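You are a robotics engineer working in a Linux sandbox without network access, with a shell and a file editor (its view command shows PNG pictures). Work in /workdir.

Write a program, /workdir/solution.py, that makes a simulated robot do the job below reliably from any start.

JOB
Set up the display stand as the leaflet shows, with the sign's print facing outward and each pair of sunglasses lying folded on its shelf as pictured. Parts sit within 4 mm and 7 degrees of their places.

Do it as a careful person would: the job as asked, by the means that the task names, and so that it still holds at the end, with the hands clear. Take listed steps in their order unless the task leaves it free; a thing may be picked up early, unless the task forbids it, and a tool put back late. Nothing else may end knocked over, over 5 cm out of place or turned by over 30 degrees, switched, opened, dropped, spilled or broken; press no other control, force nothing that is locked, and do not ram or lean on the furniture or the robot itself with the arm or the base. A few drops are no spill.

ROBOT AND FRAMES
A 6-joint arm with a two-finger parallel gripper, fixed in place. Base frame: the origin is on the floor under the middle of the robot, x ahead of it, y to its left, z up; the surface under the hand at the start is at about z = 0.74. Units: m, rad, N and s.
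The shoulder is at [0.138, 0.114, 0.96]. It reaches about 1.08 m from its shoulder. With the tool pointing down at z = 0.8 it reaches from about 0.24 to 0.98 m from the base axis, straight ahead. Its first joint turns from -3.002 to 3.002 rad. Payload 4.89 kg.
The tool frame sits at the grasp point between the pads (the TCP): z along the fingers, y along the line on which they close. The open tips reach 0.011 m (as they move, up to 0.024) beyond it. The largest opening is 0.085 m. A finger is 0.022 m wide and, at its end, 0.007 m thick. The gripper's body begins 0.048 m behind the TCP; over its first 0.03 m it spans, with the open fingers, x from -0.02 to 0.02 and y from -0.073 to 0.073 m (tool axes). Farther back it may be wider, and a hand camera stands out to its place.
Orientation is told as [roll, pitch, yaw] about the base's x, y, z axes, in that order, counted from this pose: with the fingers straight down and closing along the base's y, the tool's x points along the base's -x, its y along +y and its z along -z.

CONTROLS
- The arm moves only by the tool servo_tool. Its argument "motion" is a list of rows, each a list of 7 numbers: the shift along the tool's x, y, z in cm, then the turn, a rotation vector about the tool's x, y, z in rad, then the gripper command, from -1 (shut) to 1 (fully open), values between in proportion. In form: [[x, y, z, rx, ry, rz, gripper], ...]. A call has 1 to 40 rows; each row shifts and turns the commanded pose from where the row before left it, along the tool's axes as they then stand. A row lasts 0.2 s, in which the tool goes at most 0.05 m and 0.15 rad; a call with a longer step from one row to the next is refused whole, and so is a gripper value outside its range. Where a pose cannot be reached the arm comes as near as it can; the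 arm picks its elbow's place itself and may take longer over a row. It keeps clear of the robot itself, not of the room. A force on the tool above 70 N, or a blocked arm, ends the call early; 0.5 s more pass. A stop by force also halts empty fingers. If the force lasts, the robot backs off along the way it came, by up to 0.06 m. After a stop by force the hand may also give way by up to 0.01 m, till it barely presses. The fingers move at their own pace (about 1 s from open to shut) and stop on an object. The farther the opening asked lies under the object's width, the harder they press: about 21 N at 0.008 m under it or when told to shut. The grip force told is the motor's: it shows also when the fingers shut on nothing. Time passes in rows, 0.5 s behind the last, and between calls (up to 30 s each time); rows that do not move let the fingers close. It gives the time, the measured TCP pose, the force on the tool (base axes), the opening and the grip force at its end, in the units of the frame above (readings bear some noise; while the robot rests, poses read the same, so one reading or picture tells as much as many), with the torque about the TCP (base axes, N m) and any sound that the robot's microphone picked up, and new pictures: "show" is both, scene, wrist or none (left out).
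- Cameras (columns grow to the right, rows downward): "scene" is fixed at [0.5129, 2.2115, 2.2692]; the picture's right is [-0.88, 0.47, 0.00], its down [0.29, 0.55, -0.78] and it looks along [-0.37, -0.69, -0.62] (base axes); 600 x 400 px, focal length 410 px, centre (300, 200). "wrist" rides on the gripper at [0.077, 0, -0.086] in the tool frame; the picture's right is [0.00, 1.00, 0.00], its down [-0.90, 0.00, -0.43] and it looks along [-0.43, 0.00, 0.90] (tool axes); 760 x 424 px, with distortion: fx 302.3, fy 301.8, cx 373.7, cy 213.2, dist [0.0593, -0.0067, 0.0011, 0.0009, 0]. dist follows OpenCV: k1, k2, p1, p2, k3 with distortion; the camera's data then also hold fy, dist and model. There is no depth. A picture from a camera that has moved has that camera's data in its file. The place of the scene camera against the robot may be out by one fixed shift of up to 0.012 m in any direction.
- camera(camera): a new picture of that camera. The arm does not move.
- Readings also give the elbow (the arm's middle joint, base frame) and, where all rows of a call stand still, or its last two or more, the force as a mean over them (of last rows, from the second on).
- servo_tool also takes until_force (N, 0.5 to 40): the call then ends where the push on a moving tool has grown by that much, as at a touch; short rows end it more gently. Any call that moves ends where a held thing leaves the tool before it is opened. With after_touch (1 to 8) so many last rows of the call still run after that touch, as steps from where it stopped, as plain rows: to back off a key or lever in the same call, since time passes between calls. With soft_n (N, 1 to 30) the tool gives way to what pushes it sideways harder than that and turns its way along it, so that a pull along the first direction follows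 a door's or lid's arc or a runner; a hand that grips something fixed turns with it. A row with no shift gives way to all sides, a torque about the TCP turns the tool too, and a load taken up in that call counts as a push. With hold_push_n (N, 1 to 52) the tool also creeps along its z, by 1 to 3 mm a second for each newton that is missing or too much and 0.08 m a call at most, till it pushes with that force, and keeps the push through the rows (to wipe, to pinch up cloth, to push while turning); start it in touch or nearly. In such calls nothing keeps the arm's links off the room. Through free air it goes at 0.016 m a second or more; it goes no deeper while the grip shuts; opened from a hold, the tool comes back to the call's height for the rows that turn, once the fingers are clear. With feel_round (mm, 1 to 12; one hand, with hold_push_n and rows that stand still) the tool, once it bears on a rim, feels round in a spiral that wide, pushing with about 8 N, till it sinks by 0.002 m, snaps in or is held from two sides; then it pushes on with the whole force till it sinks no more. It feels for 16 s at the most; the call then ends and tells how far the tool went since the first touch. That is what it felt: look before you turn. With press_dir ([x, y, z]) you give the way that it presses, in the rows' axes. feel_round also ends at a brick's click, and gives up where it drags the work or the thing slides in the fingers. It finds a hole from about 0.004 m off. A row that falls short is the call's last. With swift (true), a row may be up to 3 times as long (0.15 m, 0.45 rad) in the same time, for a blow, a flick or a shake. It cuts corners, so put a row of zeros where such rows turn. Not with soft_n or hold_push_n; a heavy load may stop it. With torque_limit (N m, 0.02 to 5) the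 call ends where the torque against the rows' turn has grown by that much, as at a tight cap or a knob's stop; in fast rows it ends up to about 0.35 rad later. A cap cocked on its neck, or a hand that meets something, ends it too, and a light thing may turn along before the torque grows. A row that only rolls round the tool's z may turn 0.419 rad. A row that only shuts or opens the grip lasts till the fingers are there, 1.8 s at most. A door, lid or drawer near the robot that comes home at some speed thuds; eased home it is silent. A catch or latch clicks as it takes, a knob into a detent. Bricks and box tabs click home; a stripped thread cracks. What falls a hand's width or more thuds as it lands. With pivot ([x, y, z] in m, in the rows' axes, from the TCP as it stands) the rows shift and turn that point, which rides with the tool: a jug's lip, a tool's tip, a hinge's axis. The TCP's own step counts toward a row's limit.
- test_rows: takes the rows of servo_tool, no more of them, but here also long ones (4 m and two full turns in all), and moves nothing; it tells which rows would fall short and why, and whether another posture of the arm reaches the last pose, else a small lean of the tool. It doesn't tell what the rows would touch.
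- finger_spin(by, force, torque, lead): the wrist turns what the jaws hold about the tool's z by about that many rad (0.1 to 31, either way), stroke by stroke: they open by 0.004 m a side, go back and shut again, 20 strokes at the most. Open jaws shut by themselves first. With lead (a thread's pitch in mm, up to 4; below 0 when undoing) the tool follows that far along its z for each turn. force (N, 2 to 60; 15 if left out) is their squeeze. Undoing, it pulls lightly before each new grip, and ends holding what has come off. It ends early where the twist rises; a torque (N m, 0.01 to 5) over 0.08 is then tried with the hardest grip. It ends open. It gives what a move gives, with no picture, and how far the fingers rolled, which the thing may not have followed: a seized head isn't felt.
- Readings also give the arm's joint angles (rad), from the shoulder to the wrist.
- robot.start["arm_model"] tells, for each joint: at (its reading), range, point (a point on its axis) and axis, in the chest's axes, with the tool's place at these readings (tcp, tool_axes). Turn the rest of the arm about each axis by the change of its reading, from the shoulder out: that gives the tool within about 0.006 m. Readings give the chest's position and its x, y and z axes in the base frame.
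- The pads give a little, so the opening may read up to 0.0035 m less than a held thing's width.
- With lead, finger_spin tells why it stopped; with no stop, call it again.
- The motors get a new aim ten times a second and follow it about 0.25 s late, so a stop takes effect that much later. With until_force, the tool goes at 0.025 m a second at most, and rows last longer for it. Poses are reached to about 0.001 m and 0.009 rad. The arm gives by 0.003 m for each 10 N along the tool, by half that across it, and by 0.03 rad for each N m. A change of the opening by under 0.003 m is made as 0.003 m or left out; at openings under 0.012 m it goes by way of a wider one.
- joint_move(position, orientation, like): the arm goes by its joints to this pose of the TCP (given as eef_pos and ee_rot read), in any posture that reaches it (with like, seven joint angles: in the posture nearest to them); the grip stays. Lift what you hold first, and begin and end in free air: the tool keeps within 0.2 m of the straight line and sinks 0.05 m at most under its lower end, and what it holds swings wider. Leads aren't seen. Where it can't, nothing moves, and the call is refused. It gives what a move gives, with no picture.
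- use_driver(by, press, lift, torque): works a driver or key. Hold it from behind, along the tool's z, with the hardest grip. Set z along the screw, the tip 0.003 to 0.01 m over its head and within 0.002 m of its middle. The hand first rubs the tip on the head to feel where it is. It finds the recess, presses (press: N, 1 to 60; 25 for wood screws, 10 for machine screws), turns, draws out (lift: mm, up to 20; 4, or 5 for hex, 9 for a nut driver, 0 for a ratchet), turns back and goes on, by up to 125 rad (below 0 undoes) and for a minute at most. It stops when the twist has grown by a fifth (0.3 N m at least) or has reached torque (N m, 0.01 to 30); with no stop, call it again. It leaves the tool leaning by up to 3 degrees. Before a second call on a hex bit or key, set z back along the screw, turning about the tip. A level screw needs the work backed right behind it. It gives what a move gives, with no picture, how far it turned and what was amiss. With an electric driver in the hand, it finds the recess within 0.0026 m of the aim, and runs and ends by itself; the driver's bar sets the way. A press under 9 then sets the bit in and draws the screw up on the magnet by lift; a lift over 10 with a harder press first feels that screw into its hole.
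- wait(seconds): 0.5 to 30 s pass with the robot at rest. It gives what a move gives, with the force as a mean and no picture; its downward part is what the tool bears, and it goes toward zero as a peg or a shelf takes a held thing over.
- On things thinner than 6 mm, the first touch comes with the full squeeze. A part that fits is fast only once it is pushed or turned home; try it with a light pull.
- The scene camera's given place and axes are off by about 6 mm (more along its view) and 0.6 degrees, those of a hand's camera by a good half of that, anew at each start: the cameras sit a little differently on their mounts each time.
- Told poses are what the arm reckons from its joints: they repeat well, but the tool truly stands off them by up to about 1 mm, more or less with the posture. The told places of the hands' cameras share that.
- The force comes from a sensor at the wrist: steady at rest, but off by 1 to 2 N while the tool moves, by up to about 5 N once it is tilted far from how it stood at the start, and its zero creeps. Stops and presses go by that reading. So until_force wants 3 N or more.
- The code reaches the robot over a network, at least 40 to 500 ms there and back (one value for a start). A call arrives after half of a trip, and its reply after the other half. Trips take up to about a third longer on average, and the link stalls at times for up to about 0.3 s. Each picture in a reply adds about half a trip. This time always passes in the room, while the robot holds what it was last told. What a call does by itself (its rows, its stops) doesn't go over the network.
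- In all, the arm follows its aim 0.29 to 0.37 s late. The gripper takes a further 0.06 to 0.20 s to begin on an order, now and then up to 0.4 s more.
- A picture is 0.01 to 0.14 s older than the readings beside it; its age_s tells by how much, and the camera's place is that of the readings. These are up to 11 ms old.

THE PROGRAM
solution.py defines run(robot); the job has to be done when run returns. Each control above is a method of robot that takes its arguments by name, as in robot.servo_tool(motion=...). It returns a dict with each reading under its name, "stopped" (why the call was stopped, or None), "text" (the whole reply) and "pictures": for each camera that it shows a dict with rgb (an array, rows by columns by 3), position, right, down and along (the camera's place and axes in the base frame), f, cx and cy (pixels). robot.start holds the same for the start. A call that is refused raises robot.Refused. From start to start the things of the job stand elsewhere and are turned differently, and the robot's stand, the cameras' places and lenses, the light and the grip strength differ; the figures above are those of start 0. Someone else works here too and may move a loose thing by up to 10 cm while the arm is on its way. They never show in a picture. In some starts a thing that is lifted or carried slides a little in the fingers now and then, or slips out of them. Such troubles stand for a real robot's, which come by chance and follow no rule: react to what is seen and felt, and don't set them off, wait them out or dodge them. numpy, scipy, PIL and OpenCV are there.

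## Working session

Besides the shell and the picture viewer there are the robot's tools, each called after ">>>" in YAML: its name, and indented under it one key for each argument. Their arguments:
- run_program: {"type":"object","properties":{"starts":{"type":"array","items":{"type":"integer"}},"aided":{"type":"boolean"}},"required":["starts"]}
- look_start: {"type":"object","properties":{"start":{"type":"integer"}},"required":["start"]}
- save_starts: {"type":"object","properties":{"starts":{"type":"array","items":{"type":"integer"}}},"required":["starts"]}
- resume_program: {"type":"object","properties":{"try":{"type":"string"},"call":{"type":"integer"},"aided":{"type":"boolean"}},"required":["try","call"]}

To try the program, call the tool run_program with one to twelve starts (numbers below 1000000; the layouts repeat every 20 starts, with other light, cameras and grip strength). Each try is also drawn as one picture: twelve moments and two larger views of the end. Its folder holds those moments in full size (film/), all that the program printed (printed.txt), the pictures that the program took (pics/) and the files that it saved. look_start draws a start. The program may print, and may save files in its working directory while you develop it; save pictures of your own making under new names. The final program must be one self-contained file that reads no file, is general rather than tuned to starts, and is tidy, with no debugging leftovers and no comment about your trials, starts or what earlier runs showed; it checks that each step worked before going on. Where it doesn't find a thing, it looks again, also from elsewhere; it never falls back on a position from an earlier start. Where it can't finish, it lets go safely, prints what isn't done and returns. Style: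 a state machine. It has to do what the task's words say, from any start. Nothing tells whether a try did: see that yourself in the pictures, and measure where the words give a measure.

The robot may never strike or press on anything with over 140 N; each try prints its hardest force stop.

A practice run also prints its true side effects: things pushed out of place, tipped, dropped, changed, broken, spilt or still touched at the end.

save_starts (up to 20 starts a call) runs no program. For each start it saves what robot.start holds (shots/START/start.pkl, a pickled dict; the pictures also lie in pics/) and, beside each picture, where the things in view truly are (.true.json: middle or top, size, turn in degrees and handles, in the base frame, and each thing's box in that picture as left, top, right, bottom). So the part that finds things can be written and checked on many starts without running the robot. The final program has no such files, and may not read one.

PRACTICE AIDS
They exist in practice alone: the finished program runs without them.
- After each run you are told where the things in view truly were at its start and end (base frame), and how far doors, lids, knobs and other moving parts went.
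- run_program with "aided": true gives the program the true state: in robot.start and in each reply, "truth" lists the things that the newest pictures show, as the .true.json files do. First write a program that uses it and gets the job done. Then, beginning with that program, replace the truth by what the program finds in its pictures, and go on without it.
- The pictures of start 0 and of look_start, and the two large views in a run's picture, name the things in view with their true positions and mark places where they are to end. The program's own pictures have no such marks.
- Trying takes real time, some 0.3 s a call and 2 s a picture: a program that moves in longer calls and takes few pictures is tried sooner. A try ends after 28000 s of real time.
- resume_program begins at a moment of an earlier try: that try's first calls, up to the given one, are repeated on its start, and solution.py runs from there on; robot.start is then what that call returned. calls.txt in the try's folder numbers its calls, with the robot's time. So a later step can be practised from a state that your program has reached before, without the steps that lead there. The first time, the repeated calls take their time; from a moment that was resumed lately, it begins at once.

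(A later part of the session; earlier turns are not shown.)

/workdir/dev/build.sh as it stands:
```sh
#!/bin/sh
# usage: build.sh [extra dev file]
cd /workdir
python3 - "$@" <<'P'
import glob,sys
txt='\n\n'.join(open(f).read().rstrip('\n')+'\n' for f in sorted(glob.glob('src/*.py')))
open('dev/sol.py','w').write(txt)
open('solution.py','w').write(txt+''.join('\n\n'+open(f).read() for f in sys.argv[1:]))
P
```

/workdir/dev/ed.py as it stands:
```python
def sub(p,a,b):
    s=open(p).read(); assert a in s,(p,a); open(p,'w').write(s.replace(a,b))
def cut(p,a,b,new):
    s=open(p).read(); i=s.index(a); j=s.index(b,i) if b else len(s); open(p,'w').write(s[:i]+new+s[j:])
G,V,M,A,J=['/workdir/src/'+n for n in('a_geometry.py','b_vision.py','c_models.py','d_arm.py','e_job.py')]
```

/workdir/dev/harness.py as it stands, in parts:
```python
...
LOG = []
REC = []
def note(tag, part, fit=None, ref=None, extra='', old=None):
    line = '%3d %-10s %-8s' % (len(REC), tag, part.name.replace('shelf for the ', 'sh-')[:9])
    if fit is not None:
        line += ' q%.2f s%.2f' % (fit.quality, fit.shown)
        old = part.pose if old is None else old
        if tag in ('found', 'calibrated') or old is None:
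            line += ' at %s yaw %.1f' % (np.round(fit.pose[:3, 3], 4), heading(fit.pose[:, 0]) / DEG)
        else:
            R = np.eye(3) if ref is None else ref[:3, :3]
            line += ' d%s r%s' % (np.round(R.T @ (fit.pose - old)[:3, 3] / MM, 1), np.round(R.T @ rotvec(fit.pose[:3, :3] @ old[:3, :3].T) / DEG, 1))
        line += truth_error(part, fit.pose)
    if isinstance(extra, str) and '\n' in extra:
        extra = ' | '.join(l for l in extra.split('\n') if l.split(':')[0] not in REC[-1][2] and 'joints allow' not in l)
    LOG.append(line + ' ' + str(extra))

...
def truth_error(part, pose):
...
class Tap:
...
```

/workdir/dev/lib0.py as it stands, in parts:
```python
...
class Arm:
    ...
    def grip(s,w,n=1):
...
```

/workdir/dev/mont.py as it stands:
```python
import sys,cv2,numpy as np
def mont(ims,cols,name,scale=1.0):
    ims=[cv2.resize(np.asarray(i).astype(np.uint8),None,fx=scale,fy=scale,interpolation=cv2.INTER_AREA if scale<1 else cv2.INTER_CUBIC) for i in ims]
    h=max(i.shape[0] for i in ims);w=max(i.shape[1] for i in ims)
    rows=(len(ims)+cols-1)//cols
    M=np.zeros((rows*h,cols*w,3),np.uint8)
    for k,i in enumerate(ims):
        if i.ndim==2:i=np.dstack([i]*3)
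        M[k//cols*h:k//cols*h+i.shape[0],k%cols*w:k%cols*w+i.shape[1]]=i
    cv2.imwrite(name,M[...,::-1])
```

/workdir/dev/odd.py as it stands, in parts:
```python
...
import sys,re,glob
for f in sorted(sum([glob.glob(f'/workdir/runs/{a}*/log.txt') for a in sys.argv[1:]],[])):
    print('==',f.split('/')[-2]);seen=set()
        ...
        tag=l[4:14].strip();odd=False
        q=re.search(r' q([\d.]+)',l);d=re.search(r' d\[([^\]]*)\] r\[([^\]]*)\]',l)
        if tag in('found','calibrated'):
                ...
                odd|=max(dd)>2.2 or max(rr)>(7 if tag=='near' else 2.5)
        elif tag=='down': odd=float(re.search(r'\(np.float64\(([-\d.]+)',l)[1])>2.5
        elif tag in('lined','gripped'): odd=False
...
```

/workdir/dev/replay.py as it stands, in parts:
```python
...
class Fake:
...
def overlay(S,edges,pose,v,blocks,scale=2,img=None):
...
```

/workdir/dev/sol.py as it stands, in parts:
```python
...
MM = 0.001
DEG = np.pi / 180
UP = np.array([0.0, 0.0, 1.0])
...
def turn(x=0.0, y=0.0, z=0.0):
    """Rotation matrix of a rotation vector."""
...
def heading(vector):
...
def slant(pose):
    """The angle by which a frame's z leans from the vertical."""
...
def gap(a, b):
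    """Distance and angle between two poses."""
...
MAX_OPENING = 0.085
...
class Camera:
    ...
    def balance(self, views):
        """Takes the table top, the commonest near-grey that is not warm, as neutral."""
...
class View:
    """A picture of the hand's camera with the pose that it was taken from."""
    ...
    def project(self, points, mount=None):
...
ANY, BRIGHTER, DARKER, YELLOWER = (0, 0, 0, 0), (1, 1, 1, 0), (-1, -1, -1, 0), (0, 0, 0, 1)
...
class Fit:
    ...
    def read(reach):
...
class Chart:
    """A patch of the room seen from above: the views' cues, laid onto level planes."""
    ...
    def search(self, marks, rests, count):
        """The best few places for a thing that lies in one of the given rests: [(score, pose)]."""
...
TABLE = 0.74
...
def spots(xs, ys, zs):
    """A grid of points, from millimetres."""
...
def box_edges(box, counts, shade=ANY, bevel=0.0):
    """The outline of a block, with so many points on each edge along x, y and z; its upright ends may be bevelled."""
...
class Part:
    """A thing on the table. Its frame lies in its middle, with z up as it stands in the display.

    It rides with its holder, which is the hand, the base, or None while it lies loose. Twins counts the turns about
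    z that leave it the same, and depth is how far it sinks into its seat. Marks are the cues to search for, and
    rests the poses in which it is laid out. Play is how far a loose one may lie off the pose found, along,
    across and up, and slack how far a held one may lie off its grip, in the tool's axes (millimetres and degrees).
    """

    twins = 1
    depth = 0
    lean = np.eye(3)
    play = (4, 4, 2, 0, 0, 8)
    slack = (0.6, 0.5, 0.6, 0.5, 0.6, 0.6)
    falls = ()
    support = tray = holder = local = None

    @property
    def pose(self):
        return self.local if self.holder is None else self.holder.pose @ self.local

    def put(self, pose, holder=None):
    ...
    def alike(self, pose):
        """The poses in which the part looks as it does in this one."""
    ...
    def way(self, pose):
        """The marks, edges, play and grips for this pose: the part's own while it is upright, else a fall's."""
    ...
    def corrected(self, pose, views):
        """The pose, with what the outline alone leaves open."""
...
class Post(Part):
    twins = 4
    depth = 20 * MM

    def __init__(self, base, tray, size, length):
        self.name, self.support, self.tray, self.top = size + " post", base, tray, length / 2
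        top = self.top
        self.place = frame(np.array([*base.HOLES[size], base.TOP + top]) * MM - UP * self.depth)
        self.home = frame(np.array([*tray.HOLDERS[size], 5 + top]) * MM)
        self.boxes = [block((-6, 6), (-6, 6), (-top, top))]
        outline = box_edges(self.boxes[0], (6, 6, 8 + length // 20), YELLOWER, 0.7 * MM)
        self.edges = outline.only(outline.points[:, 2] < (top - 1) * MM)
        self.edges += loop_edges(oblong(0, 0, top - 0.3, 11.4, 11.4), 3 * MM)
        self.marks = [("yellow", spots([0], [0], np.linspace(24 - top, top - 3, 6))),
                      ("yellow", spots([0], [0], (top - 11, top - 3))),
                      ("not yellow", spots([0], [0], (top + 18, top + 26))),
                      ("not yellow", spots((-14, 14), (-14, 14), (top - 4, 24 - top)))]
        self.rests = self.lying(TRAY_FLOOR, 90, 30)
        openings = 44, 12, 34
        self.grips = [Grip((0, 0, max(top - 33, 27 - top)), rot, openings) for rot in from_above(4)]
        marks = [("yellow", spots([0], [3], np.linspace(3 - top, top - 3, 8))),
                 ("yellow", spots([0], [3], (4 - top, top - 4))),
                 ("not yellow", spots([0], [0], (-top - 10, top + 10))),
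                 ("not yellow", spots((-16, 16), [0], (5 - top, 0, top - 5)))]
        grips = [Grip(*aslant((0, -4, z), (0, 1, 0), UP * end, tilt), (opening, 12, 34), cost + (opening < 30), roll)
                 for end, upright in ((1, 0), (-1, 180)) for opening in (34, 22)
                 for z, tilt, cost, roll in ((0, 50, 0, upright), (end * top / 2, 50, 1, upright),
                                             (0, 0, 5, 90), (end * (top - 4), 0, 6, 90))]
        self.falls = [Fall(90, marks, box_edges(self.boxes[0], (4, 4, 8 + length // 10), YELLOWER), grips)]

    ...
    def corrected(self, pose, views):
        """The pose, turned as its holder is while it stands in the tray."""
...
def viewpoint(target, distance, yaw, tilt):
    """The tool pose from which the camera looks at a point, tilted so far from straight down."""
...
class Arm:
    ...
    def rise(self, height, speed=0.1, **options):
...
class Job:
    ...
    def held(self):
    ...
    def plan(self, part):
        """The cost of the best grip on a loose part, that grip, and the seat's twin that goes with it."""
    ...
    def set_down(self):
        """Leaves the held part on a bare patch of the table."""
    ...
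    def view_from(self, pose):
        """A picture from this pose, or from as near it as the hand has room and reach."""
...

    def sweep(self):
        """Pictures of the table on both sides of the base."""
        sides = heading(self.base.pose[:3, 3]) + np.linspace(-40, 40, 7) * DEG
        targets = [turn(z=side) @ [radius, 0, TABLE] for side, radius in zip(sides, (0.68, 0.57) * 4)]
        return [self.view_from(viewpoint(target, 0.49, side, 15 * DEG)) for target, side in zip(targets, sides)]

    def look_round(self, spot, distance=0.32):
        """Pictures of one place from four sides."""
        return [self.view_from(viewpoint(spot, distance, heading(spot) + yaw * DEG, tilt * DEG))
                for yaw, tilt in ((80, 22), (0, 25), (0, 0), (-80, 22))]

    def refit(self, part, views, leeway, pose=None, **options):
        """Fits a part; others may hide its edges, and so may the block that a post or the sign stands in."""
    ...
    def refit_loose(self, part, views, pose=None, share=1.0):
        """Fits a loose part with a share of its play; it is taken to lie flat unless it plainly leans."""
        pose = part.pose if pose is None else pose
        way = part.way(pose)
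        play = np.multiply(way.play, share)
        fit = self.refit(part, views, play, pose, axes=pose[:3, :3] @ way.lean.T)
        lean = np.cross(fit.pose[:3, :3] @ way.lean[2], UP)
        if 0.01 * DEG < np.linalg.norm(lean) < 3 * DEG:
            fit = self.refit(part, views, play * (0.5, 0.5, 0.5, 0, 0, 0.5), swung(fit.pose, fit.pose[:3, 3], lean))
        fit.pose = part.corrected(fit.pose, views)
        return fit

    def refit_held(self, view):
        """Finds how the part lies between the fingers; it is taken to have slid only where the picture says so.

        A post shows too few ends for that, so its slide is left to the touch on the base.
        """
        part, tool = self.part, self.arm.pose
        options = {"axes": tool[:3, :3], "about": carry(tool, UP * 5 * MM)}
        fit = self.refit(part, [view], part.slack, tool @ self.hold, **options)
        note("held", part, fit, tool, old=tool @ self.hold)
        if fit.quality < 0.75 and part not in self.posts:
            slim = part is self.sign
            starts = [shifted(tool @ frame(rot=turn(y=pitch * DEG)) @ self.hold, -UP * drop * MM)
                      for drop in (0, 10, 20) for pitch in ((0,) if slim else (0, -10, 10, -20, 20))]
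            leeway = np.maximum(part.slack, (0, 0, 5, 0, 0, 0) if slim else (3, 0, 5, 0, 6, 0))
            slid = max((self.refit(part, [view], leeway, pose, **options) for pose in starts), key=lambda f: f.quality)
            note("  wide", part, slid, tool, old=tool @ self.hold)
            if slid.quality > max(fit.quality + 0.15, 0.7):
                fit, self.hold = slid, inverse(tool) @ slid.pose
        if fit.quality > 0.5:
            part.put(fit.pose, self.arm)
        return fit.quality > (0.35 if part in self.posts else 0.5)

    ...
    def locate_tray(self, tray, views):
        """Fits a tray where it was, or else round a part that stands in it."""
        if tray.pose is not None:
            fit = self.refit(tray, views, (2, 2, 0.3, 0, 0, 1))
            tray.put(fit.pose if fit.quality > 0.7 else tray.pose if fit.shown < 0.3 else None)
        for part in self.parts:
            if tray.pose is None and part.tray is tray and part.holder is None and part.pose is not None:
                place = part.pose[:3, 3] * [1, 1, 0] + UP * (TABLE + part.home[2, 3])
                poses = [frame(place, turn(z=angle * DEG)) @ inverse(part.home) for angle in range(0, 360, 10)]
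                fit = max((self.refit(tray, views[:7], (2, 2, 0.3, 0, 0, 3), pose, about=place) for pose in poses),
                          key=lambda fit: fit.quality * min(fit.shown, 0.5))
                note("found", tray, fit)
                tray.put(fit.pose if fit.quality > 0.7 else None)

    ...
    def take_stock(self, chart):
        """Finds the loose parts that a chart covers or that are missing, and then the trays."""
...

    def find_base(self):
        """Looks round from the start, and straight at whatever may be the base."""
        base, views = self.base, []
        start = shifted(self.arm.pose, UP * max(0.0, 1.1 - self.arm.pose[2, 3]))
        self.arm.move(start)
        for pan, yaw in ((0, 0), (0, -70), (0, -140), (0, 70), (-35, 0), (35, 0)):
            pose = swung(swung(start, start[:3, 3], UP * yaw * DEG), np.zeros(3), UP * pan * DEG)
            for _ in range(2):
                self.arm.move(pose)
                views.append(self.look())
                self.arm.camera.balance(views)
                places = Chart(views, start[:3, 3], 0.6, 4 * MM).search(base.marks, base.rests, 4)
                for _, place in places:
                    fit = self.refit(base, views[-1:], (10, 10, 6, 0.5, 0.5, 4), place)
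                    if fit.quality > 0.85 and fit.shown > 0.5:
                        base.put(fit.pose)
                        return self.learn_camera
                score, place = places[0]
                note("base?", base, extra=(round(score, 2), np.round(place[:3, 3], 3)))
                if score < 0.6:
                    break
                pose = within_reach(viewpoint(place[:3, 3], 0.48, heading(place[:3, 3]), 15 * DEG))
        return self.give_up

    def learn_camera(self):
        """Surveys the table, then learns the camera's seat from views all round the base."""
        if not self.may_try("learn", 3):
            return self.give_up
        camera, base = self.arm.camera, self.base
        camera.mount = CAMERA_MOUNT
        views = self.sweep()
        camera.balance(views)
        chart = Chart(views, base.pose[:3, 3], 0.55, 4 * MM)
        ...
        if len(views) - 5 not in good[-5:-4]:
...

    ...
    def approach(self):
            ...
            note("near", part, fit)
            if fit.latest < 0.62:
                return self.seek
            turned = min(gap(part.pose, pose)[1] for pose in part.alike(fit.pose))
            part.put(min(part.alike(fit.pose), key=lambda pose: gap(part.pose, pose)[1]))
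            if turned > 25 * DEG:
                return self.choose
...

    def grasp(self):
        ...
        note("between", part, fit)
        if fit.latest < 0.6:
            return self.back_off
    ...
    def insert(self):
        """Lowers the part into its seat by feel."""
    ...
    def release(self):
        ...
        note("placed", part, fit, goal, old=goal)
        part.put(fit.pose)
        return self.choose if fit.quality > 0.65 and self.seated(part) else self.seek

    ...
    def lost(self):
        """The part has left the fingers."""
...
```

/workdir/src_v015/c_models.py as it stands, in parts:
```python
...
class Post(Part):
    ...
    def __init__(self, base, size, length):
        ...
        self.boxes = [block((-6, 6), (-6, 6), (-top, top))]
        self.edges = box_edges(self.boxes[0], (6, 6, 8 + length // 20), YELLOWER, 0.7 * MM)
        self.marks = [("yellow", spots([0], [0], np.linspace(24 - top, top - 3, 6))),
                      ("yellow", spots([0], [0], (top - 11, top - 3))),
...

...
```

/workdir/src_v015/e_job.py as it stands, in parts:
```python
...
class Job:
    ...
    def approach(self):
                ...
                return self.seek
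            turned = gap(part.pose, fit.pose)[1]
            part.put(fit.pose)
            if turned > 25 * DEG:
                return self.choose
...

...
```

```bash
cd /workdir && cat > /tmp/e2.py <<'E'
import sys; sys.path.insert(0,'dev')
from ed import *
cut(M,'''        outline = box_edges(self.boxes[0], (6, 6''','''        self.marks = [("yellow", spots([0], [0], np.linspace(24''','''        self.edges = box_edges(self.boxes[0], (6, 6, 8 + length // 20), YELLOWER, 0.7 * MM)
''')
sub(M,'''    twins = 4
    depth = 20 * MM
''','''    twins = 4
    depth = 20 * MM
    proof = 0.45
''')
sub(M,'''    depth = 0
    lean''','''    depth = 0
    proof = 0.6
    lean''')
sub(M,'''axes (millimetres and degrees).
    """

    twins = 1''','''axes (millimetres and degrees).
    Proof is the share of its edges that a close picture has to confirm.
    """

    twins = 1''')
sub(J,'return fit.quality > (0.35 if part in self.posts else 0.5)','return fit.quality > part.proof - 0.1')
sub(J,'if fit.latest < 0.62:','if fit.latest < part.proof:')
sub(J,'if fit.latest < 0.6:','if fit.latest < part.proof:')
sub(J,'tray.put(fit.pose if fit.quality > 0.7 else tray.pose','tray.put(fit.pose if fit.quality > 0.6 else tray.pose')
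sub(J,'tray.put(fit.pose if fit.quality > 0.7 else None)','tray.put(fit.pose if fit.quality > 0.6 else None)')
cut(J,'    def find_base(self):','    def learn_camera','''    def find_base(self):
        """Looks down on the table ahead and to both sides until the base shows."""
        base, ahead, views = self.base, heading(self.arm.pose[:3, 3]), []
        self.arm.rise(max(0.0, 1.1 - self.arm.pose[2, 3]))
        for radius in (0.57, 0.72):
            for side in (0, -40, 40, -80, 80):
                views.append(self.overlook(ahead + side * DEG, radius))
                self.arm.camera.balance(views)
                chart = Chart(views[-1:], views[-1].eye, 0.55, 4 * MM)
                for _, pose in chart.search(base.marks, base.rests, 4):
                    fit = self.refit(base, chart.views, (10, 10, 6, 0.5, 0.5, 4), pose)
                    note("base?", base, fit, old=pose)
                    if fit.quality > 0.8 and fit.shown > 0.5:
                        base.put(fit.pose)
                        return self.learn_camera
        return self.give_up

''')
cut(J,'    def sweep(self):','    def look_round','''    def overlook(self, side, radius):
        """A picture from high over a place on the table."""
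        return self.view_from(viewpoint(turn(z=side) @ [radius, 0, TABLE], 0.49, side, 15 * DEG))

    def sweep(self):
        """Pictures of the table on both sides of the base."""
        sides = heading(self.base.pose[:3, 3]) + np.linspace(-40, 40, 7) * DEG
        return [self.overlook(side, radius) for side, radius in zip(sides, (0.68, 0.57) * 4)]

''')
E
python3 /tmp/e2.py && dev/build.sh dev/harness.py && python3 -c "import ast;ast.parse(open('/workdir/solution.py').read())"; python3 - <<'E'
exec(open('/workdir/dev/sol.py').read())
print(viewpoint(turn(z=0)@[0.57,0,TABLE],0.49,0,15*DEG).round(3))
E
```

```text
[[-0.984  0.    -0.181  0.503]
 [ 0.     1.     0.     0.   ]
 [ 0.181  0.    -0.984  1.115]
 [ 0.     0.     0.     1.   ]]
```

>>> run_program:
  starts: [18,11]
  aided: true

```text
start 18: the program ran to its end; ended at 513 s after 229 calls; force stops 0; side effects: none; picture: runs/016_start18/film.png
truly, at the start (base frame, m): walnut display base middle [0.467, -0.357, 0.754], turned -135.0 degrees; short brass post middle [0.671, -0.006, 0.77], turned -141.0 degrees; white display shelf middle [0.574, -0.085, 0.756], turned -141.0 degrees; yellow sunglasses middle [0.299, -0.619, 0.763], turned -144.0 degrees; medium brass post middle [0.724, -0.07, 0.787], turned -141.0 degrees; white display shelf middle [0.64, -0.135, 0.756], turned -132.0 degrees; teal sunglasses middle [0.251, -0.553, 0.765], turned -144.0 degrees; tall brass post middle [0.776, -0.134, 0.805], turned -141.0 degrees; white display shelf middle [0.679, -0.213, 0.756], turned -141.0 degrees; pink sunglasses middle [0.202, -0.485, 0.763], turned -144.0 degrees; black name sign middle [0.152, -0.624, 0.776], turned 126.0 degrees; post tray middle [0.65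, -0.13, 0.751], turned -141.0 degrees
truly, at the end (base frame, m): walnut display base middle [0.468, -0.357, 0.754], turned -135.0 degrees; white display shelf middle [0.472, -0.282, 0.794], turned 45.0 degrees; yellow sunglasses middle [0.467, -0.279, 0.82], turned -135.0 degrees; white display shelf middle [0.548, -0.359, 0.864], turned 45.0 degrees; teal sunglasses middle [0.428, -0.397, 0.857], turned -135.0 degrees; tall brass post middle [0.548, -0.359, 0.808], turned -135.0 degrees; white display shelf middle [0.431, -0.4, 0.829], turned 45.0 degrees; pink sunglasses middle [0.545, -0.356, 0.89], turned -135.0 degrees; black name sign middle [0.377, -0.36, 0.779], turned -135.0 degrees; pink sunglasses outer arm middle [0.549, -0.365, 0.875], turned to 0.7 degrees (shut 0.0, open 86.0); teal sunglasses inner arm middle [0.441, -0.399, 0.844], turned to -0.0 degrees (shut 0.0, open 86.0); teal sunglasses outer arm middle [0.429, -0.409, 0.84], turned to -0.0 degrees (shut 0.0, open 86.0); yellow sunglasses inner arm middle [0.477, -0.284, 0.809], turned to -0.0 degrees (shut 0.0, open 86.0); yellow sunglasses outer arm middle [0.472, -0.288, 0.805], turned to 0.7 degrees (shut 0.0, open 86.0); display leaflet middle [0.707, -0.499, 0.873], turned -143.0 degrees; post tray middle [0.65, -0.13, 0.751], turned -141.0 degrees
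truly, parts that move: pink sunglasses inner arm turns from 0 (shut) to 86 (open) degrees: -0 at the start, -0 to 0.1 on the way, -0 at the end; teal sunglasses inner arm turns from 0 (shut) to 86 (open) degrees: -0 at the start, -0 to 0.3 on the way, -0 at the end; teal sunglasses outer arm turns from 0 (shut) to 86 (open) degrees: -0 at the start, -0 to 0.3 on the way, -0 at the end; yellow sunglasses outer arm turns from 0 (shut) to 86 (open) degrees: 0.7 at the start, 0.2 to 1.1 on the way, 0.7 at the end; pink sunglasses outer arm turns from 0 (shut) to 86 (open) degrees: 0.7 at the start, 0.1 to 1.1 on the way, 0.7 at the end; yellow sunglasses inner arm turns from 0 (shut) to 86 (open) degrees: -0 at the start, -0 to 0.1 on the way, -0 at the end

start 11: the program ran to its end; ended at 506 s after 232 calls; force stops 0; side effects: none; picture: runs/016_start11/film.png
truly, at the start (base frame, m): walnut display base middle [0.524, -0.307, 0.754], turned 28.0 degrees; short brass post middle [0.768, 0.021, 0.77], turned -137.0 degrees; white display shelf middle [0.677, -0.064, 0.756], turned -137.0 degrees; yellow sunglasses middle [0.405, -0.577, 0.763], turned -139.0 degrees; medium brass post middle [0.825, -0.04, 0.787], turned -137.0 degrees; white display shelf middle [0.733, -0.125, 0.756], turned -137.0 degrees; teal sunglasses middle [0.351, -0.515, 0.765], turned -139.0 degrees; tall brass post middle [0.881, -0.101, 0.805], turned -137.0 degrees; white display shelf middle [0.79, -0.186, 0.756], turned -137.0 degrees; pink sunglasses middle [0.296, -0.451, 0.763], turned -139.0 degrees; black name sign middle [0.259, -0.595, 0.776], turned 131.0 degrees; post tray middle [0.755, -0.105, 0.751], turned -137.0 degrees
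truly, at the end (base frame, m): walnut display base middle [0.523, -0.307, 0.754], turned 28.0 degrees; white display shelf middle [0.497, -0.377, 0.794], turned -152.0 degrees; yellow sunglasses middle [0.5, -0.382, 0.82], turned 28.0 degrees; white display shelf middle [0.571, -0.277, 0.829], turned -152.0 degrees; teal sunglasses middle [0.574, -0.282, 0.857], turned 28.0 degrees; white display shelf middle [0.446, -0.282, 0.864], turned -152.0 degrees; pink sunglasses middle [0.449, -0.286, 0.89], turned 28.0 degrees; black name sign middle [0.611, -0.331, 0.779], turned 28.0 degrees; pink sunglasses inner arm middle [0.441, -0.279, 0.879], turned to -0.0 degrees (shut 0.0, open 86.0); teal sunglasses inner arm middle [0.563, -0.277, 0.844], turned to -0.0 degrees (shut 0.0, open 86.0); teal sunglasses outer arm middle [0.576, -0.27, 0.84], turned to -0.0 degrees (shut 0.0, open 86.0); yellow sunglasses inner arm middle [0.492, -0.374, 0.809], turned to -0.0 degrees (shut 0.0, open 86.0); yellow sunglasses outer arm middle [0.498, -0.372, 0.805], turned to 0.7 degrees (shut 0.0, open 86.0); display leaflet middle [0.754, -0.498, 0.873], turned -130.0 degrees; post tray middle [0.755, -0.105, 0.751], turned -137.0 degrees
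truly, parts that move: pink sunglasses outer arm turns from 0 (shut) to 86 (open) degrees: 0.7 at the start, 0.6 to 0.7 on the way, 0.6 at the end; teal sunglasses outer arm turns from 0 (shut) to 86 (open) degrees: -0 at the start, -0 to 0.3 on the way, -0 at the end; teal sunglasses inner arm turns from 0 (shut) to 86 (open) degrees: -0 at the start, -0 to 0.3 on the way, -0 at the end; yellow sunglasses inner arm turns from 0 (shut) to 86 (open) degrees: -0 at the start, -0 to 0.1 on the way, -0 at the end; yellow sunglasses outer arm turns from 0 (shut) to 86 (open) degrees: 0.7 at the start, 0.1 to 1.1 on the way, 0.7 at the end; pink sunglasses inner arm turns from 0 (shut) to 86 (open) degrees: -0 at the start, -0 to 0.1 on the way, -0 at the end
```

```bash
cd /workdir && python3 dev/odd.py 016 | cut -c1-150; python3 dev/ev.py 016; cat runs/016_start11/printed.txt
```

```text
== 016_start11
  3 base?      base     q1.00 s0.97 d[-1.1 -0.3  2.3] r[-0.1 -0.1  0.1] E[-1.1 -0.3  2.3] 0 t0
 30 near       short pos q1.00 s0.50 d[ 0.4  0.4 -0.1] r[   0.     0.  -172.7] E[-0.6  1.3  0.1] -0 t0
 34 between    short pos q0.82 s0.64 d[-0.3  0.1  0.9] r[   0.    0. -175.] E[-1.   1.7 -1.1] -0 t0
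 52 near       medium po q0.73 s0.62 d[ 0.7  0.7 -0.1] r[   0.     0.  -156.2] E[0.3 0.3 0.5] -0 t0
 54 near       medium po q0.84 s0.71 d[ 0.2 -0.3 -0.7] r[   0.    0. -180.] E[ 0.3  0.6 -0.2] -0 t0
 56 between    medium po q0.79 s0.75 d[-0.3  0.2  0.6] r[   0.    0. -180.] E[0.3 0.3 0.4] -0 t0
 74 near       tall post q0.97 s0.65 d[-0.1  0.2 -0.3] r[   0.     0.  -167.1] E[-0.   0.9 -0.6] -0 t0
 76 near       tall post q0.93 s0.77 d[0.1 0.2 0.1] r[   0.    0. -180.] E[-0.2  0.8 -0.5] -0 t0
 78 between    tall post q0.92 s0.77 d[-0.   0.   0.2] r[   0.    0. -180.] E[-0.2  0.8 -0.2] -0 t0
143 held       sh-medium q0.95 s0.68 d[-0.1 -0.1  3.6] r[ 0.3 -0.5 -0. ] E[ 0.2 -1.1 -0.4] 0 t0
145 held       sh-medium q0.64 s0.70 d[-0.1  0.   2.3] r[-0.2 -1.5 -0.1] E[ 0.1 -1.6  1.4] 0 t0
145   wide     sh-medium q0.84 s0.72 d[0.4 0.2 5.3] r[-0.2  1.9 -0.5] E[-0.4 -1.4 -1.6] 1 t0
== 016_start18
  3 base?      base     q0.99 s0.67 d[-3.8 -3.1 -3.7] r[-0.1  0.6  1.7] E[ 1.6 -0.5 -3.7] 1 t0
 30 near       short pos q1.00 s0.50 d[ 0.5  0.1 -0.1] r[  0.    0.  173.8] E[-0.4 -0.2  0.1] 0 t0
 32 near       short pos q0.96 s0.64 d[-1.   0.1  0.6] r[   0.    0. -180.] E[ 0.3 -0.9  0.7] 0 t0
 34 between    short pos q0.90 s0.64 d[ 0.2 -0.  -0.6] r[   0.    0. -180.] E[ 0.2 -0.8  0.1] 0 t0
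 51 near       medium po q1.00 s0.58 d[-0.3 -0.  -0.2] r[   0.     0.  -176.8] E[ 0.9 -0.3  0.1] 0 t0
 53 near       medium po q0.95 s0.71 d[-0.   0.1 -0.2] r[   0.    0. -180.] E[ 0.8 -0.4 -0.2] 0 t0
 55 between    medium po q0.92 s0.71 d[-0.  -0.   0.1] r[   0.    0. -180.] E[ 0.9 -0.4 -0.1] 0 t0
 72 near       tall post q1.00 s0.65 d[ 0.7  0.4 -0.1] r[   0.     0.  -167.8] E[ 0.2  0.3 -0.7] 0 t0
 74 near       tall post q0.96 s0.77 d[-0.3  0.1  0.1] r[   0.    0. -180.] E[ 0.4  0.1 -0.6] 0 t0
 76 between    tall post q0.94 s0.77 d[-0.3  0.1  0.4] r[   0.    0. -180.] E[ 0.5 -0.2 -0.2] 0 t0
160 held       sh-tall p q0.70 s0.72 d[-0.6 -1.1  1.3] r[ 0.2 -3.4  0.8] E[ 1.  -0.6  5.1] -0 t1
160   wide     sh-tall p q0.95 s0.71 d[ 0.3 -0.   8. ] r[-0.1  2.1  0. ] E[-0.1  0.5 -1.6] 0 t1
194 held       teal sung q0.73 s0.64 d[ 0.1 -0.9 -0.3] r[ 0.7 -0.1 -0.6] E[0.3 0.3 0.8] -1 t0
196 held       teal sung q0.83 s0.66 d[ 0.4 -2.4 -0.2] r[ 5.5 -0.   0.9] E[0.8 0.4 1.5] -0 t4
016_start11 | y  0.5 -0.9 z+0 a+0 t1 | t  0.8 -1.4 z+0 a+0 t0 | p  0.5 -0.2 z+0 a+0 t1 | sign 0.4 -0.5 z+0 a+0
016_start18 | y  1.6 -1.4 z+0 a+0 t1 | t  0.6  0.5 z+0 a+0 t0 | p  0.8  0.2 z+0 a+0 t1 | sign 0.5 -0.2 z+0 a+0
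```

```bash
cd /workdir && cat > /tmp/e3.py <<'E'
import sys; sys.path.insert(0,'dev')
from ed import *
sub(J,'''        fit.pose = part.corrected(fit.pose, views)
        return fit
''','''        fit.pose = min(part.alike(part.corrected(fit.pose, views)), key=lambda twin: gap(pose, twin)[1])
        return fit
''')
sub(J,'''            turned = min(gap(part.pose, pose)[1] for pose in part.alike(fit.pose))
            part.put(min(part.alike(fit.pose), key=lambda pose: gap(part.pose, pose)[1]))
''','''            turned = gap(part.pose, fit.pose)[1]
            part.put(fit.pose)
''')
sub(J,'''        part.put(min(part.alike(fit.pose), key=lambda pose: gap(part.pose, pose)[1]))
''','''        part.put(fit.pose)
''')
sub(J,'if fit.quality < 0.75 and part not in self.posts','if fit.quality < 0.8 and part not in self.posts')
E
python3 /tmp/e3.py
cat > dev/drop.py <<'E'
# dev only: lets parts fall on the way to the stand, to practise the recovery
_Job, _call = Job, Tap.__getattr__
ARMED = []
def _getattr(self, name):
    call = _call(self, name)
    def dropping(**kw):
        if ARMED and name == 'servo_tool' and len(kw['motion']) > 5:
            share, width = ARMED.pop()
            k = max(1, int(share * (len(kw['motion']) - 2)))
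            g = min(1.0, 2 * (width + 0.012) / MAX_OPENING - 1)
            rows = kw['motion'][:k] + [r[:6] + [g] for r in kw['motion'][k:k + 2]]
            call(motion=rows)
            call(motion=[[0] * 6 + [g]] * 2)
            r = dict(call(motion=[[0] * 6 + [-1]]))
            LOG.append('%3d DROP       at row %d of %d %s' % (len(REC), k, len(kw['motion']), r['eef_pos']))
            r['stopped'] = 'dropped'
            return r
        return call(**kw)
    return dropping
Tap.__getattr__ = _getattr

class Job(_Job):
    def __init__(self, robot):
        super().__init__(robot)
        self.rng = np.random.default_rng(SEED + int(abs(robot.start['eef_pos'][0]) * 1e4))
        self.skipped = []
    def solids(self, *but):
        return super().solids(*but) + [b for p in self.skipped if p not in but for b in p.solids()]
    def bring(self):
        kind = type(self.part).__name__
        if self.may_try('drop', 1) and self.rng.random() < CHANCE.get(kind, 0):
            ARMED.append((self.rng.uniform(*SHARE), self.grip.width))
        return super().bring()
    def give_up(self):
        LOG.append('%3d GAVE UP    %s %s' % (len(REC), self.part and self.part.name, {k[0]: v for k, v in self.tries.items() if k[1] is self.part}))
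        if self.held():
            self.set_down()
        if self.part is None:
            return None
        out = [p for p in self.parts if self.part in (p, p.support, p.support and p.support.support)]
        self.skipped += out
        for name in ('parts', 'posts', 'shelves', 'glasses'):
            setattr(self, name, [p for p in getattr(self, name) if p not in out])
        return self.choose
    def may_try(self, step, limit):
        return super().may_try(step, min(limit, CAP.get(step, 99)))
E
cat > dev/cfg.py <<'E'
SEED = 0
CHANCE = dict(Post=1, Sign=1, Shelf=1, Glasses=1)
SHARE = (0.1, 0.9)
CAP = dict(seek=6, approach=8, survey=1)
E
cat > dev/story.py <<'E'
"""story.py RUNGLOB.. - the recovery steps of runs, in short"""
import sys,re,glob
for f in sorted(sum([glob.glob(f'/workdir/runs/{a}*/log.txt') for a in sys.argv[1:]],[])):
    print('==',f.split('/')[-2]);first=None
    for l in open(f):
        l=l.rstrip()
        if not l: continue
        n,tag=int(l.split()[0]),l[3:15].strip().split()[0]
        q=re.search(r' q([\d.]+)',l)
        if tag=='calibrated': first=n
        if first is None or n==first: continue
        if tag in('stand','touch','final','gripped','down','LOST','held','wide'):
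            if not (q and float(q[1])<.6) and not (tag=='down' and float(re.search(r'\(np.float64\(([-\d.]+)',l)[1])>2.5): continue
        if tag in('near','between') and float(q[1])>.7: continue
        if tag=='plan' and 'None' in l and float(l.split()[-1])<3: continue
        if tag=='placed' and float(q[1])>.7: print(l[:24]); continue
        l=re.sub(r'np.float64|; the commanded pose is now the measured one| s\d\.\d\d','',l)
        print(re.sub(r' +',' ',l)[:170])
E
dev/build.sh dev/harness.py dev/cfg.py dev/drop.py
```

```text
(no output)
```

>>> run_program:
  starts: [1]
  aided: true

```text
start 1: the program ran to its end; ended at 1105 s after 449 calls; force stops 0; side effects: none; picture: runs/017_start1/film.png
truly, at the start (base frame, m): walnut display base middle [0.521, -0.223, 0.754], turned 126.0 degrees; short brass post middle [0.734, 0.069, 0.77], turned -134.0 degrees; white display shelf middle [0.647, -0.02, 0.756], turned -134.0 degrees; yellow sunglasses middle [0.363, -0.536, 0.763], turned -145.0 degrees; medium brass post middle [0.794, 0.011, 0.787], turned -134.0 degrees; white display shelf middle [0.707, -0.078, 0.756], turned -134.0 degrees; teal sunglasses middle [0.317, -0.469, 0.765], turned -145.0 degrees; tall brass post middle [0.853, -0.046, 0.805], turned -134.0 degrees; white display shelf middle [0.766, -0.136, 0.756], turned -134.0 degrees; pink sunglasses middle [0.268, -0.4, 0.763], turned -145.0 degrees; black name sign middle [0.216, -0.538, 0.776], turned 125.0 degrees; post tray middle [0.727, -0.057, 0.751], turned -134.0 degrees; display leaflet middle [0.693, -0.513, 0.873], turned -137.0 degrees
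truly, at the end (base frame, m): walnut display base middle [0.52, -0.223, 0.754], turned 126.0 degrees; white display shelf middle [0.594, -0.239, 0.794], turned 126.0 degrees; yellow sunglasses middle [0.589, -0.414, 0.744], turned -113.0 degrees; medium brass post middle [0.705, -0.059, 0.77], turned -51.0 degrees; white display shelf middle [0.707, -0.077, 0.756], turned -134.0 degrees; teal sunglasses middle [0.329, -0.473, 0.765], turned -130.0 degrees; tall brass post middle [0.506, -0.302, 0.808], turned -144.0 degrees; white display shelf middle [0.506, -0.302, 0.864], turned 126.0 degrees; pink sunglasses middle [0.51, -0.299, 0.89], turned 127.0 degrees; black name sign middle [0.246, -0.486, 0.749], turned 88.0 degrees; pink sunglasses inner arm middle [0.504, -0.308, 0.879], turned to -0.0 degrees (shut 0.0, open 86.0); pink sunglasses outer arm middle [0.501, -0.303, 0.875], turned to 0.7 degrees (shut 0.0, open 86.0); yellow sunglasses inner arm middle [0.584, -0.409, 0.758], turned to -0.0 degrees (shut 0.0, open 86.0); yellow sunglasses outer arm middle [0.583, -0.416, 0.762], turned to 0.7 degrees (shut 0.0, open 86.0); post tray middle [0.728, -0.056, 0.751], turned -134.0 degrees; display leaflet middle [0.693, -0.513, 0.873], turned -137.0 degrees
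truly, parts that move: teal sunglasses inner arm turns from 0 (shut) to 86 (open) degrees: -0 at the start, -0 to -0 on the way, -0 at the end; teal sunglasses outer arm turns from 0 (shut) to 86 (open) degrees: -0 at the start, -0 to -0 on the way, -0 at the end; yellow sunglasses outer arm turns from 0 (shut) to 86 (open) degrees: 0.7 at the start, 0.6 to 1 on the way, 0.7 at the end; pink sunglasses outer arm turns from 0 (shut) to 86 (open) degrees: 0.7 at the start, 0.7 to 0.7 on the way, 0.7 at the end; pink sunglasses inner arm turns from 0 (shut) to 86 (open) degrees: -0 at the start, -0 to 0.1 on the way, -0 at the end; brown sample box right lid wing turns from 90 (shut) to 0 (open) degrees: 0 at the start, 0 to 0 on the way, 0 at the end; brown sample box lid turns from 90 (shut) to 0 (open) degrees: 0 at the start, 0 to 0 on the way, 0 at the end; brown sample box back wall turns from 90 (shut) to 0 (open) degrees: -0 at the start, -0 to -0 on the way, -0 at the end
```

```bash
cd /workdir && python3 dev/story.py 017
```

```text
== 017_start1
 41 DROP at row 5 of 16 [0.684, -0.0531, 0.8443]
 51 found short pos q0.86 at [ 0.6976 -0.0207 0.7699] yaw 41.2 E[ 0.5 1.2 -0.1] -2 t0 merit 0.68 slant 0
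 72 placed     short pos
 86 DROP at row 4 of 17 [0.7081, -0.0461, 0.8698]
 96 found medium po q0.89 at [ 0.7043 -0.0598 0.77 ] yaw 135.6 E[ 0.6 0.1 -0.4] 8 t90 merit 0.64 slant 90
 96 plan medium po 0 3.0
 99 near medium po q0.00 d[0. 0. 0.] r[0. 0. 0.] E[ 0.6 0.1 -0.4] 8 t90
109 found medium po q0.94 at [ 0.7048 -0.0592 0.7695] yaw -45.0 E[-0.7 -0.4 -0.4] 7 t90 merit 0.67 slant 89
109 plan medium po 180 3.0
112 near medium po q0.00 d[0. 0. 0.] r[0. 0. 0.] E[-0.7 -0.4 -0.4] 7 t90
122 found medium po q0.97 at [ 0.704 -0.0592 0.7694] yaw -44.5 E[-1.3 -0.6 0.1] 8 t90 merit 0.70 slant 90
122 plan medium po 180 23.1
125 nudged medium po
135 found medium po q0.97 at [ 0.7038 -0.0591 0.7698] yaw 135.7 E[ 1.5 -0.3 -0.2] 8 t90 merit 0.69 slant 90
135 plan medium po 0 23.1
138 nudged medium po
148 found medium po q0.97 at [ 0.704 -0.0591 0.7694] yaw -44.4 E[-1.4 -0.6 0.1] 8 t90 merit 0.68 slant 90
148 plan medium po 180 23.1
151 nudged medium po
161 found medium po q0.99 at [ 0.7038 -0.0593 0.77 ] yaw 136.1 E[ 1.4 -0.1 -0.3] 8 t90 merit 0.70 slant 89
161 plan medium po 0 23.1
164 nudged medium po
164 GAVE UP medium post {'approach': 7, 'drop': 1, 'bring': 1, 'seek': 7}
178 DROP at row 21 of 28 [0.5161, -0.3159, 0.9357]
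188 found tall post q0.88 at [ 0.5272 -0.3082 0.8276] yaw 43.3 E[-0. 1.1 -0.4] 7 t0 merit 0.71 slant 0
210 placed     tall post
224 DROP at row 4 of 22 [0.2839, -0.4495, 0.851]
234 found sign q0.96 at [ 0.2464 -0.4855 0.749 ] yaw 87.3 E[ 0.6 -0.1 0.4] 0 t87 merit 0.59 slant 86
234 plan sign 0 23.2
237 nudged sign
261 found sign q0.77 at [0.9904 0.2598 0.778 ] yaw 174.4 E[-668. -814.9 29. ] 87 t87 merit 0.55 slant 0
261 plan sign None 50.8
262 !! None REACH
264 !! None REACH
264 nudged sign
265 !! None REACH
274 GAVE UP sign {'approach': 3, 'drop': 1, 'bring': 1, 'seek': 3, 'survey': 2}
289 DROP at row 8 of 21 [0.6291, -0.0899, 0.8488]
299 found sh-short q0.98 at [ 0.6351 -0.0595 0.7568] yaw 43.9 E[0.4 0.3 0.8] -0 t0 merit 0.91 slant 0
299 plan sh-short None 4.3
317 placed     sh-short 
331 DROP at row 14 of 23 [0.6232, -0.2376, 0.922]
341 found sh-tall p q0.90 at [ 0.6774 -0.1985 0.7561] yaw 164.4 E[ 1. -1.3 0.3] 0 t12 merit 0.81 slant 12
359 placed     sh-tall p
373 DROP at row 28 of 40 [0.5291, -0.348, 0.9262]
397 found sign q0.79 at [0.9896 0.2592 0.7778] yaw 172.8 E[-645.1 -832. 28.8] 86 t87 merit 0.55 slant 0
397 GAVE UP yellow sunglasses {'approach': 1, 'drop': 1, 'bring': 1, 'seek': 1, 'survey': 2}
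411 DROP at row 5 of 21 [0.2384, -0.4185, 0.9273]
421 found pink sung q0.99 at [ 0.2617 -0.4076 0.7632] yaw -159.4 E[-1.1 -1.1 0.2] -0 t1 merit 0.86 slant 0
439 placed     pink sung
```

```bash
cd /workdir && cat dev/pics.py dev/crop.py dev/rec.py | head -60; python3 dev/pics.py 0,760,0,424 0.75 3 017_start1:96,99,234,247,383,381
```

```text
"""pics.py x0,x1,y0,y1 scale cols RUN:call,call ... """
import sys
from rec import *
x0,x1,y0,y1=map(int,sys.argv[1].split(','));ims=[];sc=float(sys.argv[2])
for a in sys.argv[4:]:
    run,ids=a.split(':');s,R=loadrec(run)
    for i in map(int,ids.split(',')):
        while 'wrist' not in (R[i][2].get('pictures') or {}): i-=1
        im=cv2.resize(pic(R,i)[y0:y1,x0:x1],None,fx=sc,fy=sc,interpolation=cv2.INTER_CUBIC if sc>1 else cv2.INTER_AREA)
        cv2.putText(im,f'{run[9:]}:{i}',(5,18),0,.55,(255,0,0),2);ims.append(im)
mont(ims,int(sys.argv[3]),'/workdir/dev/a.png')
"""crop.py RUN x,y,z radius_m calls.. - crops round a world point"""
import sys
from replay import *
import sol as S
run=sys.argv[1];P=np.array(eval(sys.argv[2]));R=float(sys.argv[3])
start,REC=pickle.load(open(f'/workdir/runs/{run}/rec.pkl','rb'))[:2]
cam=S.Camera();ims=[]
for i in map(int,sys.argv[4:]):
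    while 'show' not in REC[i-1][1]: i-=1
    v=S.View(cam,REC[i-1][2]);u=v.project(P);r=R*302/np.linalg.norm(v.eye-P);sc=200/r
    M=np.array([[sc,0,200-u[0]*sc],[0,sc,200-u[1]*sc]])
    im=cv2.warpAffine(REC[i-1][2]['pictures']['wrist']['rgb'],M,(400,400),flags=cv2.INTER_CUBIC)
    cv2.putText(im,str(i),(5,20),0,.6,(255,0,0),2);ims.append(im)
mont(ims,4,'/workdir/dev/a.png')
import pickle,sys,glob
from data import *
from mont import mont
def loadrec(name):
    start,REC=pickle.load(open(f'/workdir/runs/{name}/rec.pkl','rb'))[:2]
    return start,{i+1:r for i,r in enumerate(REC)}
def pic(R,i): return R[i][2]['pictures']['wrist']['rgb']
if __name__=='__main__':
    start,R=loadrec(sys.argv[1])
    ids=[int(a) for a in sys.argv[4:]]
    ims=[]
    for i in ids:
        while 'wrist' not in (R[i][2].get('pictures') or {}): i-=1
        im=pic(R,i).copy()
        if sys.argv[2]=='c': im=im[100:424,230:530].copy()
        cv2.putText(im,str(i),(5,20),0,.6,(255,0,0),2);ims.append(im)
    mont(ims,int(sys.argv[3]),'/workdir/dev/a.png',1.6 if sys.argv[2]=='c' else float(sys.argv[2]))
```

View /workdir/dev/a.png

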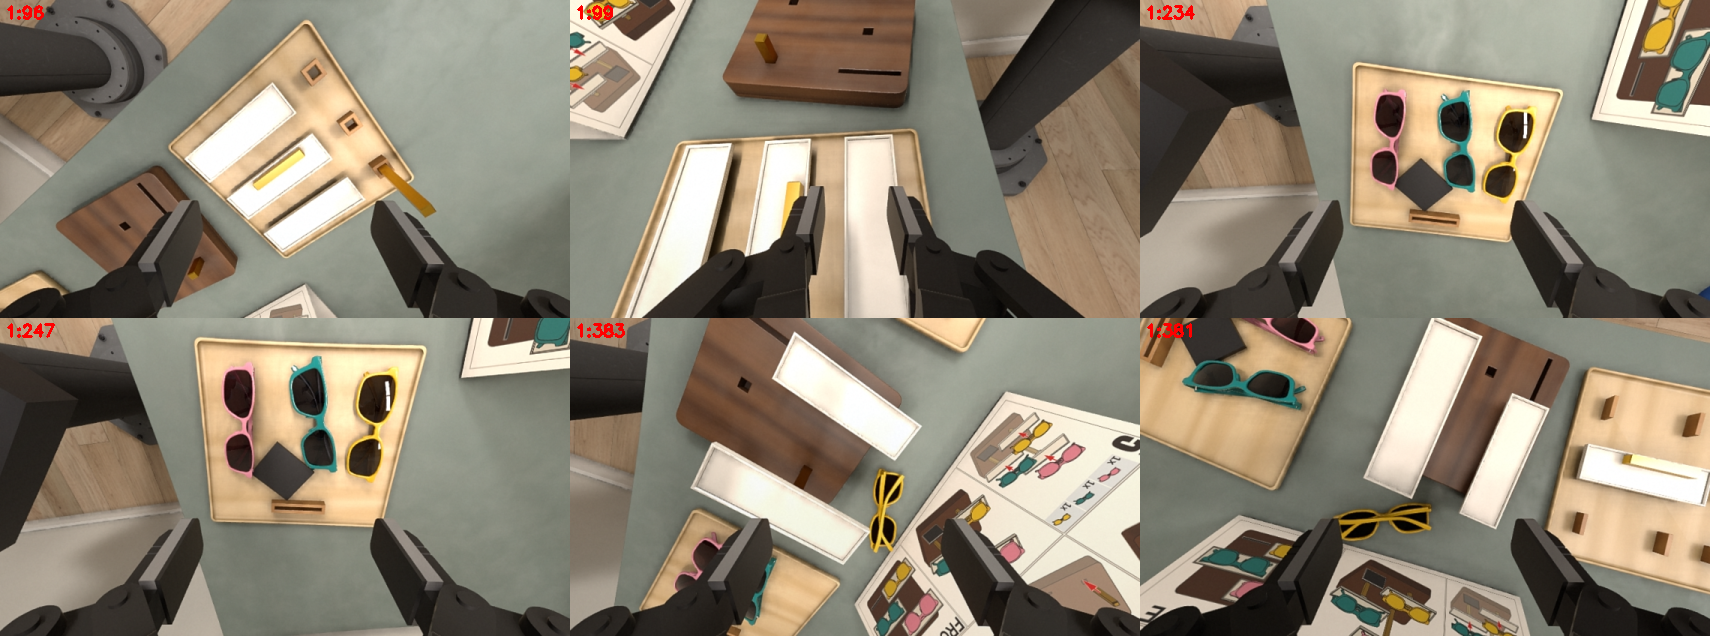

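```bash
cd /workdir && cat > dev/state.py <<'E'
"""state.py RUN - saves the job's state at each LOST of a run to dev/states/RUN_call.pkl (with the views of the seek that follows)"""
import sys,os,pickle,importlib.util,numpy as np
from replay import Fake
def dump(run):
    sp=importlib.util.spec_from_file_location('S',f'/workdir/runs/{run}/solution.py');S=importlib.util.module_from_spec(sp);sp.loader.exec_module(S)
    start,REC=pickle.load(open(f'/workdir/runs/{run}/rec.pkl','rb'))[:2]
    job=S.Job(S.Tap(Fake(start,REC)));lost=S.Job.lost
    def hook(self):
        nxt=lost(self);n=len(S.REC)
        things=[self.base,self.leaflet]+self.trays+self.parts+getattr(self,'skipped',[])
        pics=[r for _,k,r in REC[n:n+14] if 'show' in k][:4]
        st=dict(mount=self.arm.camera.mount,cast=self.arm.camera.cast,clearings=self.clearings,part=self.part.name,
            things={t.name:(t.pose,t.holder is self.base) for t in things},skipped=[p.name for p in getattr(self,'skipped',[])],pics=pics,command=self.arm.command)
        pickle.dump(st,open(f'/workdir/dev/states/{run}_{n}.pkl','wb'));print(run,n,self.part.name)
        return nxt
    S.Job.lost=hook
    try: job.run()
    except StopIteration: pass
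os.makedirs('/workdir/dev/states',exist_ok=True)
for r in sys.argv[1:]: dump(r)
E
cat > dev/resume.py <<'E'
# dev only: takes up the job from a saved state and ends when that part is placed
def restore(job, st):
    job.arm.camera.mount, job.arm.camera.cast, job.clearings = st['mount'], st['cast'], st['clearings']
    for t in [job.base, job.leaflet] + job.trays + job.parts:
        pose, mounted = st['things'][t.name]
        t.put(pose, job.base if mounted else None)
    job.part = next(p for p in job.parts if p.name == st['part'])
    job.arm.command = st['command']
    job.tries['approach', job.part] = 1

class Job(Job):
    def run(self):
        restore(self, pickle.load(open(STATE, 'rb')))
        target, state = self.part, self.seek
        self.parts.remove(target); self.parts.insert(0, target)
        LOG.append('  0 calibrated')
        while state and target.holder is not self.base:
            if state == self.give_up:
                LOG.append('%3d GAVE UP' % len(REC))
                break
            state = state()
E
cat > dev/loc.py <<'E'
"""loc.py STATE.. - runs the current search and plan on a saved seek; draws the fit"""
import sys,os,pickle,time,numpy as np,cv2
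from replay import overlay
from mont import mont
import types
S=types.ModuleType('S')
exec(open('/workdir/dev/sol.py').read()+open('/workdir/dev/harness.py').read()+open('/workdir/dev/resume.py').read(),S.__dict__)
np.set_printoptions(suppress=True,precision=3)
class R: pass
def load(name):
    st=pickle.load(open(f'/workdir/dev/states/{name}.pkl','rb'))
    r=R();r.start=st['pics'][-1];job=S.Job(r);S.restore(job,st)
    views=[S.View(job.arm.camera,p) for p in st['pics']]
    T={}
    for p in st['pics']:
        for t in p.get('truth') or []: T[t['name'],tuple(np.round(t['centre'],2))]=t
    S.REC[:]=[('',{},{'truth':list(T.values())})]
    return job,views,st
if __name__=='__main__':
    ims=[]
    for name in sys.argv[1:]:
        job,views,st=load(name);part=job.part;S.LOG.clear()
        spot=np.array([*part.pose[:2,3],S.BASE_TOP]);part.put(None);t=time.time()
        if os.environ.get('V'):
            rl=job.refit_loose
            def show(p,v,pose=None,share=1):
                f=rl(p,v,pose,share)
                if pose is not None: print('   fit',f.pose[:3,3],'up',f.pose[2,:3],'q%.2f s%.2f'%(f.quality,f.shown),S.truth_error(p,f.pose))
                return f
            job.refit_loose=show
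            se=S.Chart.search
            def search(c,*a):
                r=se(c,*a);print('  search',[(round(s,2),p[:3,3].round(3).tolist()) for s,p in r]);return r
            S.Chart.search=search
        job.take_stock(S.Chart(views,spot,0.16,3*S.MM))
        print(name,part.name,'%.0fs'%(time.time()-t),' | '.join(l[14:] for l in S.LOG if 'found' in l) or 'NOT FOUND')
        if part.pose is not None:
            t=time.time();c,g,_=job.plan(part);print('    plan %.1f'%c,g and (g.lands,g.opening,'tilt %.0f'%(180-S.slant(part.pose@g.pose)/S.DEG)),'%.1fs'%(time.time()-t))
            for v in views[1::2]:
                u=v.project(part.pose[:3,3]);sc=1.8
                im=overlay(S,part.way(part.pose).edges,part.pose,v,[],sc);im=cv2.copyMakeBorder(im,200,200,200,200,0);x,y=np.clip((u*sc).astype(int),0,[int(760*sc),int(424*sc)])
                ims.append(im[y+40:y+360,x+40:x+360].copy())
    if ims: mont(ims[:18],6,'/workdir/dev/a.png')
E
timeout 570 python3 dev/state.py 017_start1
```

```text
017_start1 41 short post
017_start1 86 medium post
017_start1 178 tall post
017_start1 224 sign
017_start1 289 shelf for the short post
017_start1 331 shelf for the tall post
017_start1 373 yellow sunglasses
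017_start1 411 pink sunglasses
```

```bash
cd /workdir && V=1 python3 dev/loc.py 017_start1_373 | cut -c1-200
```

```text
  search [(0.52, [0.633, -0.458, 0.763]), (0.52, [0.591, -0.479, 0.763]), (0.51, [0.633, -0.431, 0.763]), (0.51, [0.621, -0.476, 0.763])]
  search [(0.53, [0.627, -0.467, 0.761]), (0.51, [0.609, -0.47, 0.761]), (0.51, [0.597, -0.404, 0.761]), (0.51, [0.636, -0.449, 0.761])]
  search [(0.56, [0.579, -0.41, 0.769]), (0.54, [0.588, -0.431, 0.769]), (0.53, [0.57, -0.488, 0.769]), (0.52, [0.597, -0.41, 0.783])]
  search [(0.6, [0.573, -0.416, 0.764]), (0.57, [0.585, -0.398, 0.764]), (0.55, [0.57, -0.434, 0.764]), (0.55, [0.573, -0.455, 0.764])]Traceback (most recent call last):
  File "/workdir/dev/loc.py", line 35, in <module>
    job.take_stock(S.Chart(views,spot,0.16,3*S.MM))
    ~~~~~~~~~~~~~~^^^^^^^^^^^^^^^^^^^^^^^^^^^^^^^^^
  File "<string>", line 1361, in take_stock
  File "<string>", line 1344, in locate
  File "/workdir/dev/loc.py", line 28, in show
    if pose is not None: print('   fit',f.pose[:3,3],'up',f.pose[2,:3],'q%.2f s%.2f'%(f.quality,f.shown),S.truth_error(p,f.pose))
                                                                                                         ~~~~~~~~~~~~~^^^^^^^^^^
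  File "<string>", line 1726, in truth_error
KeyError: 'yaw'
```

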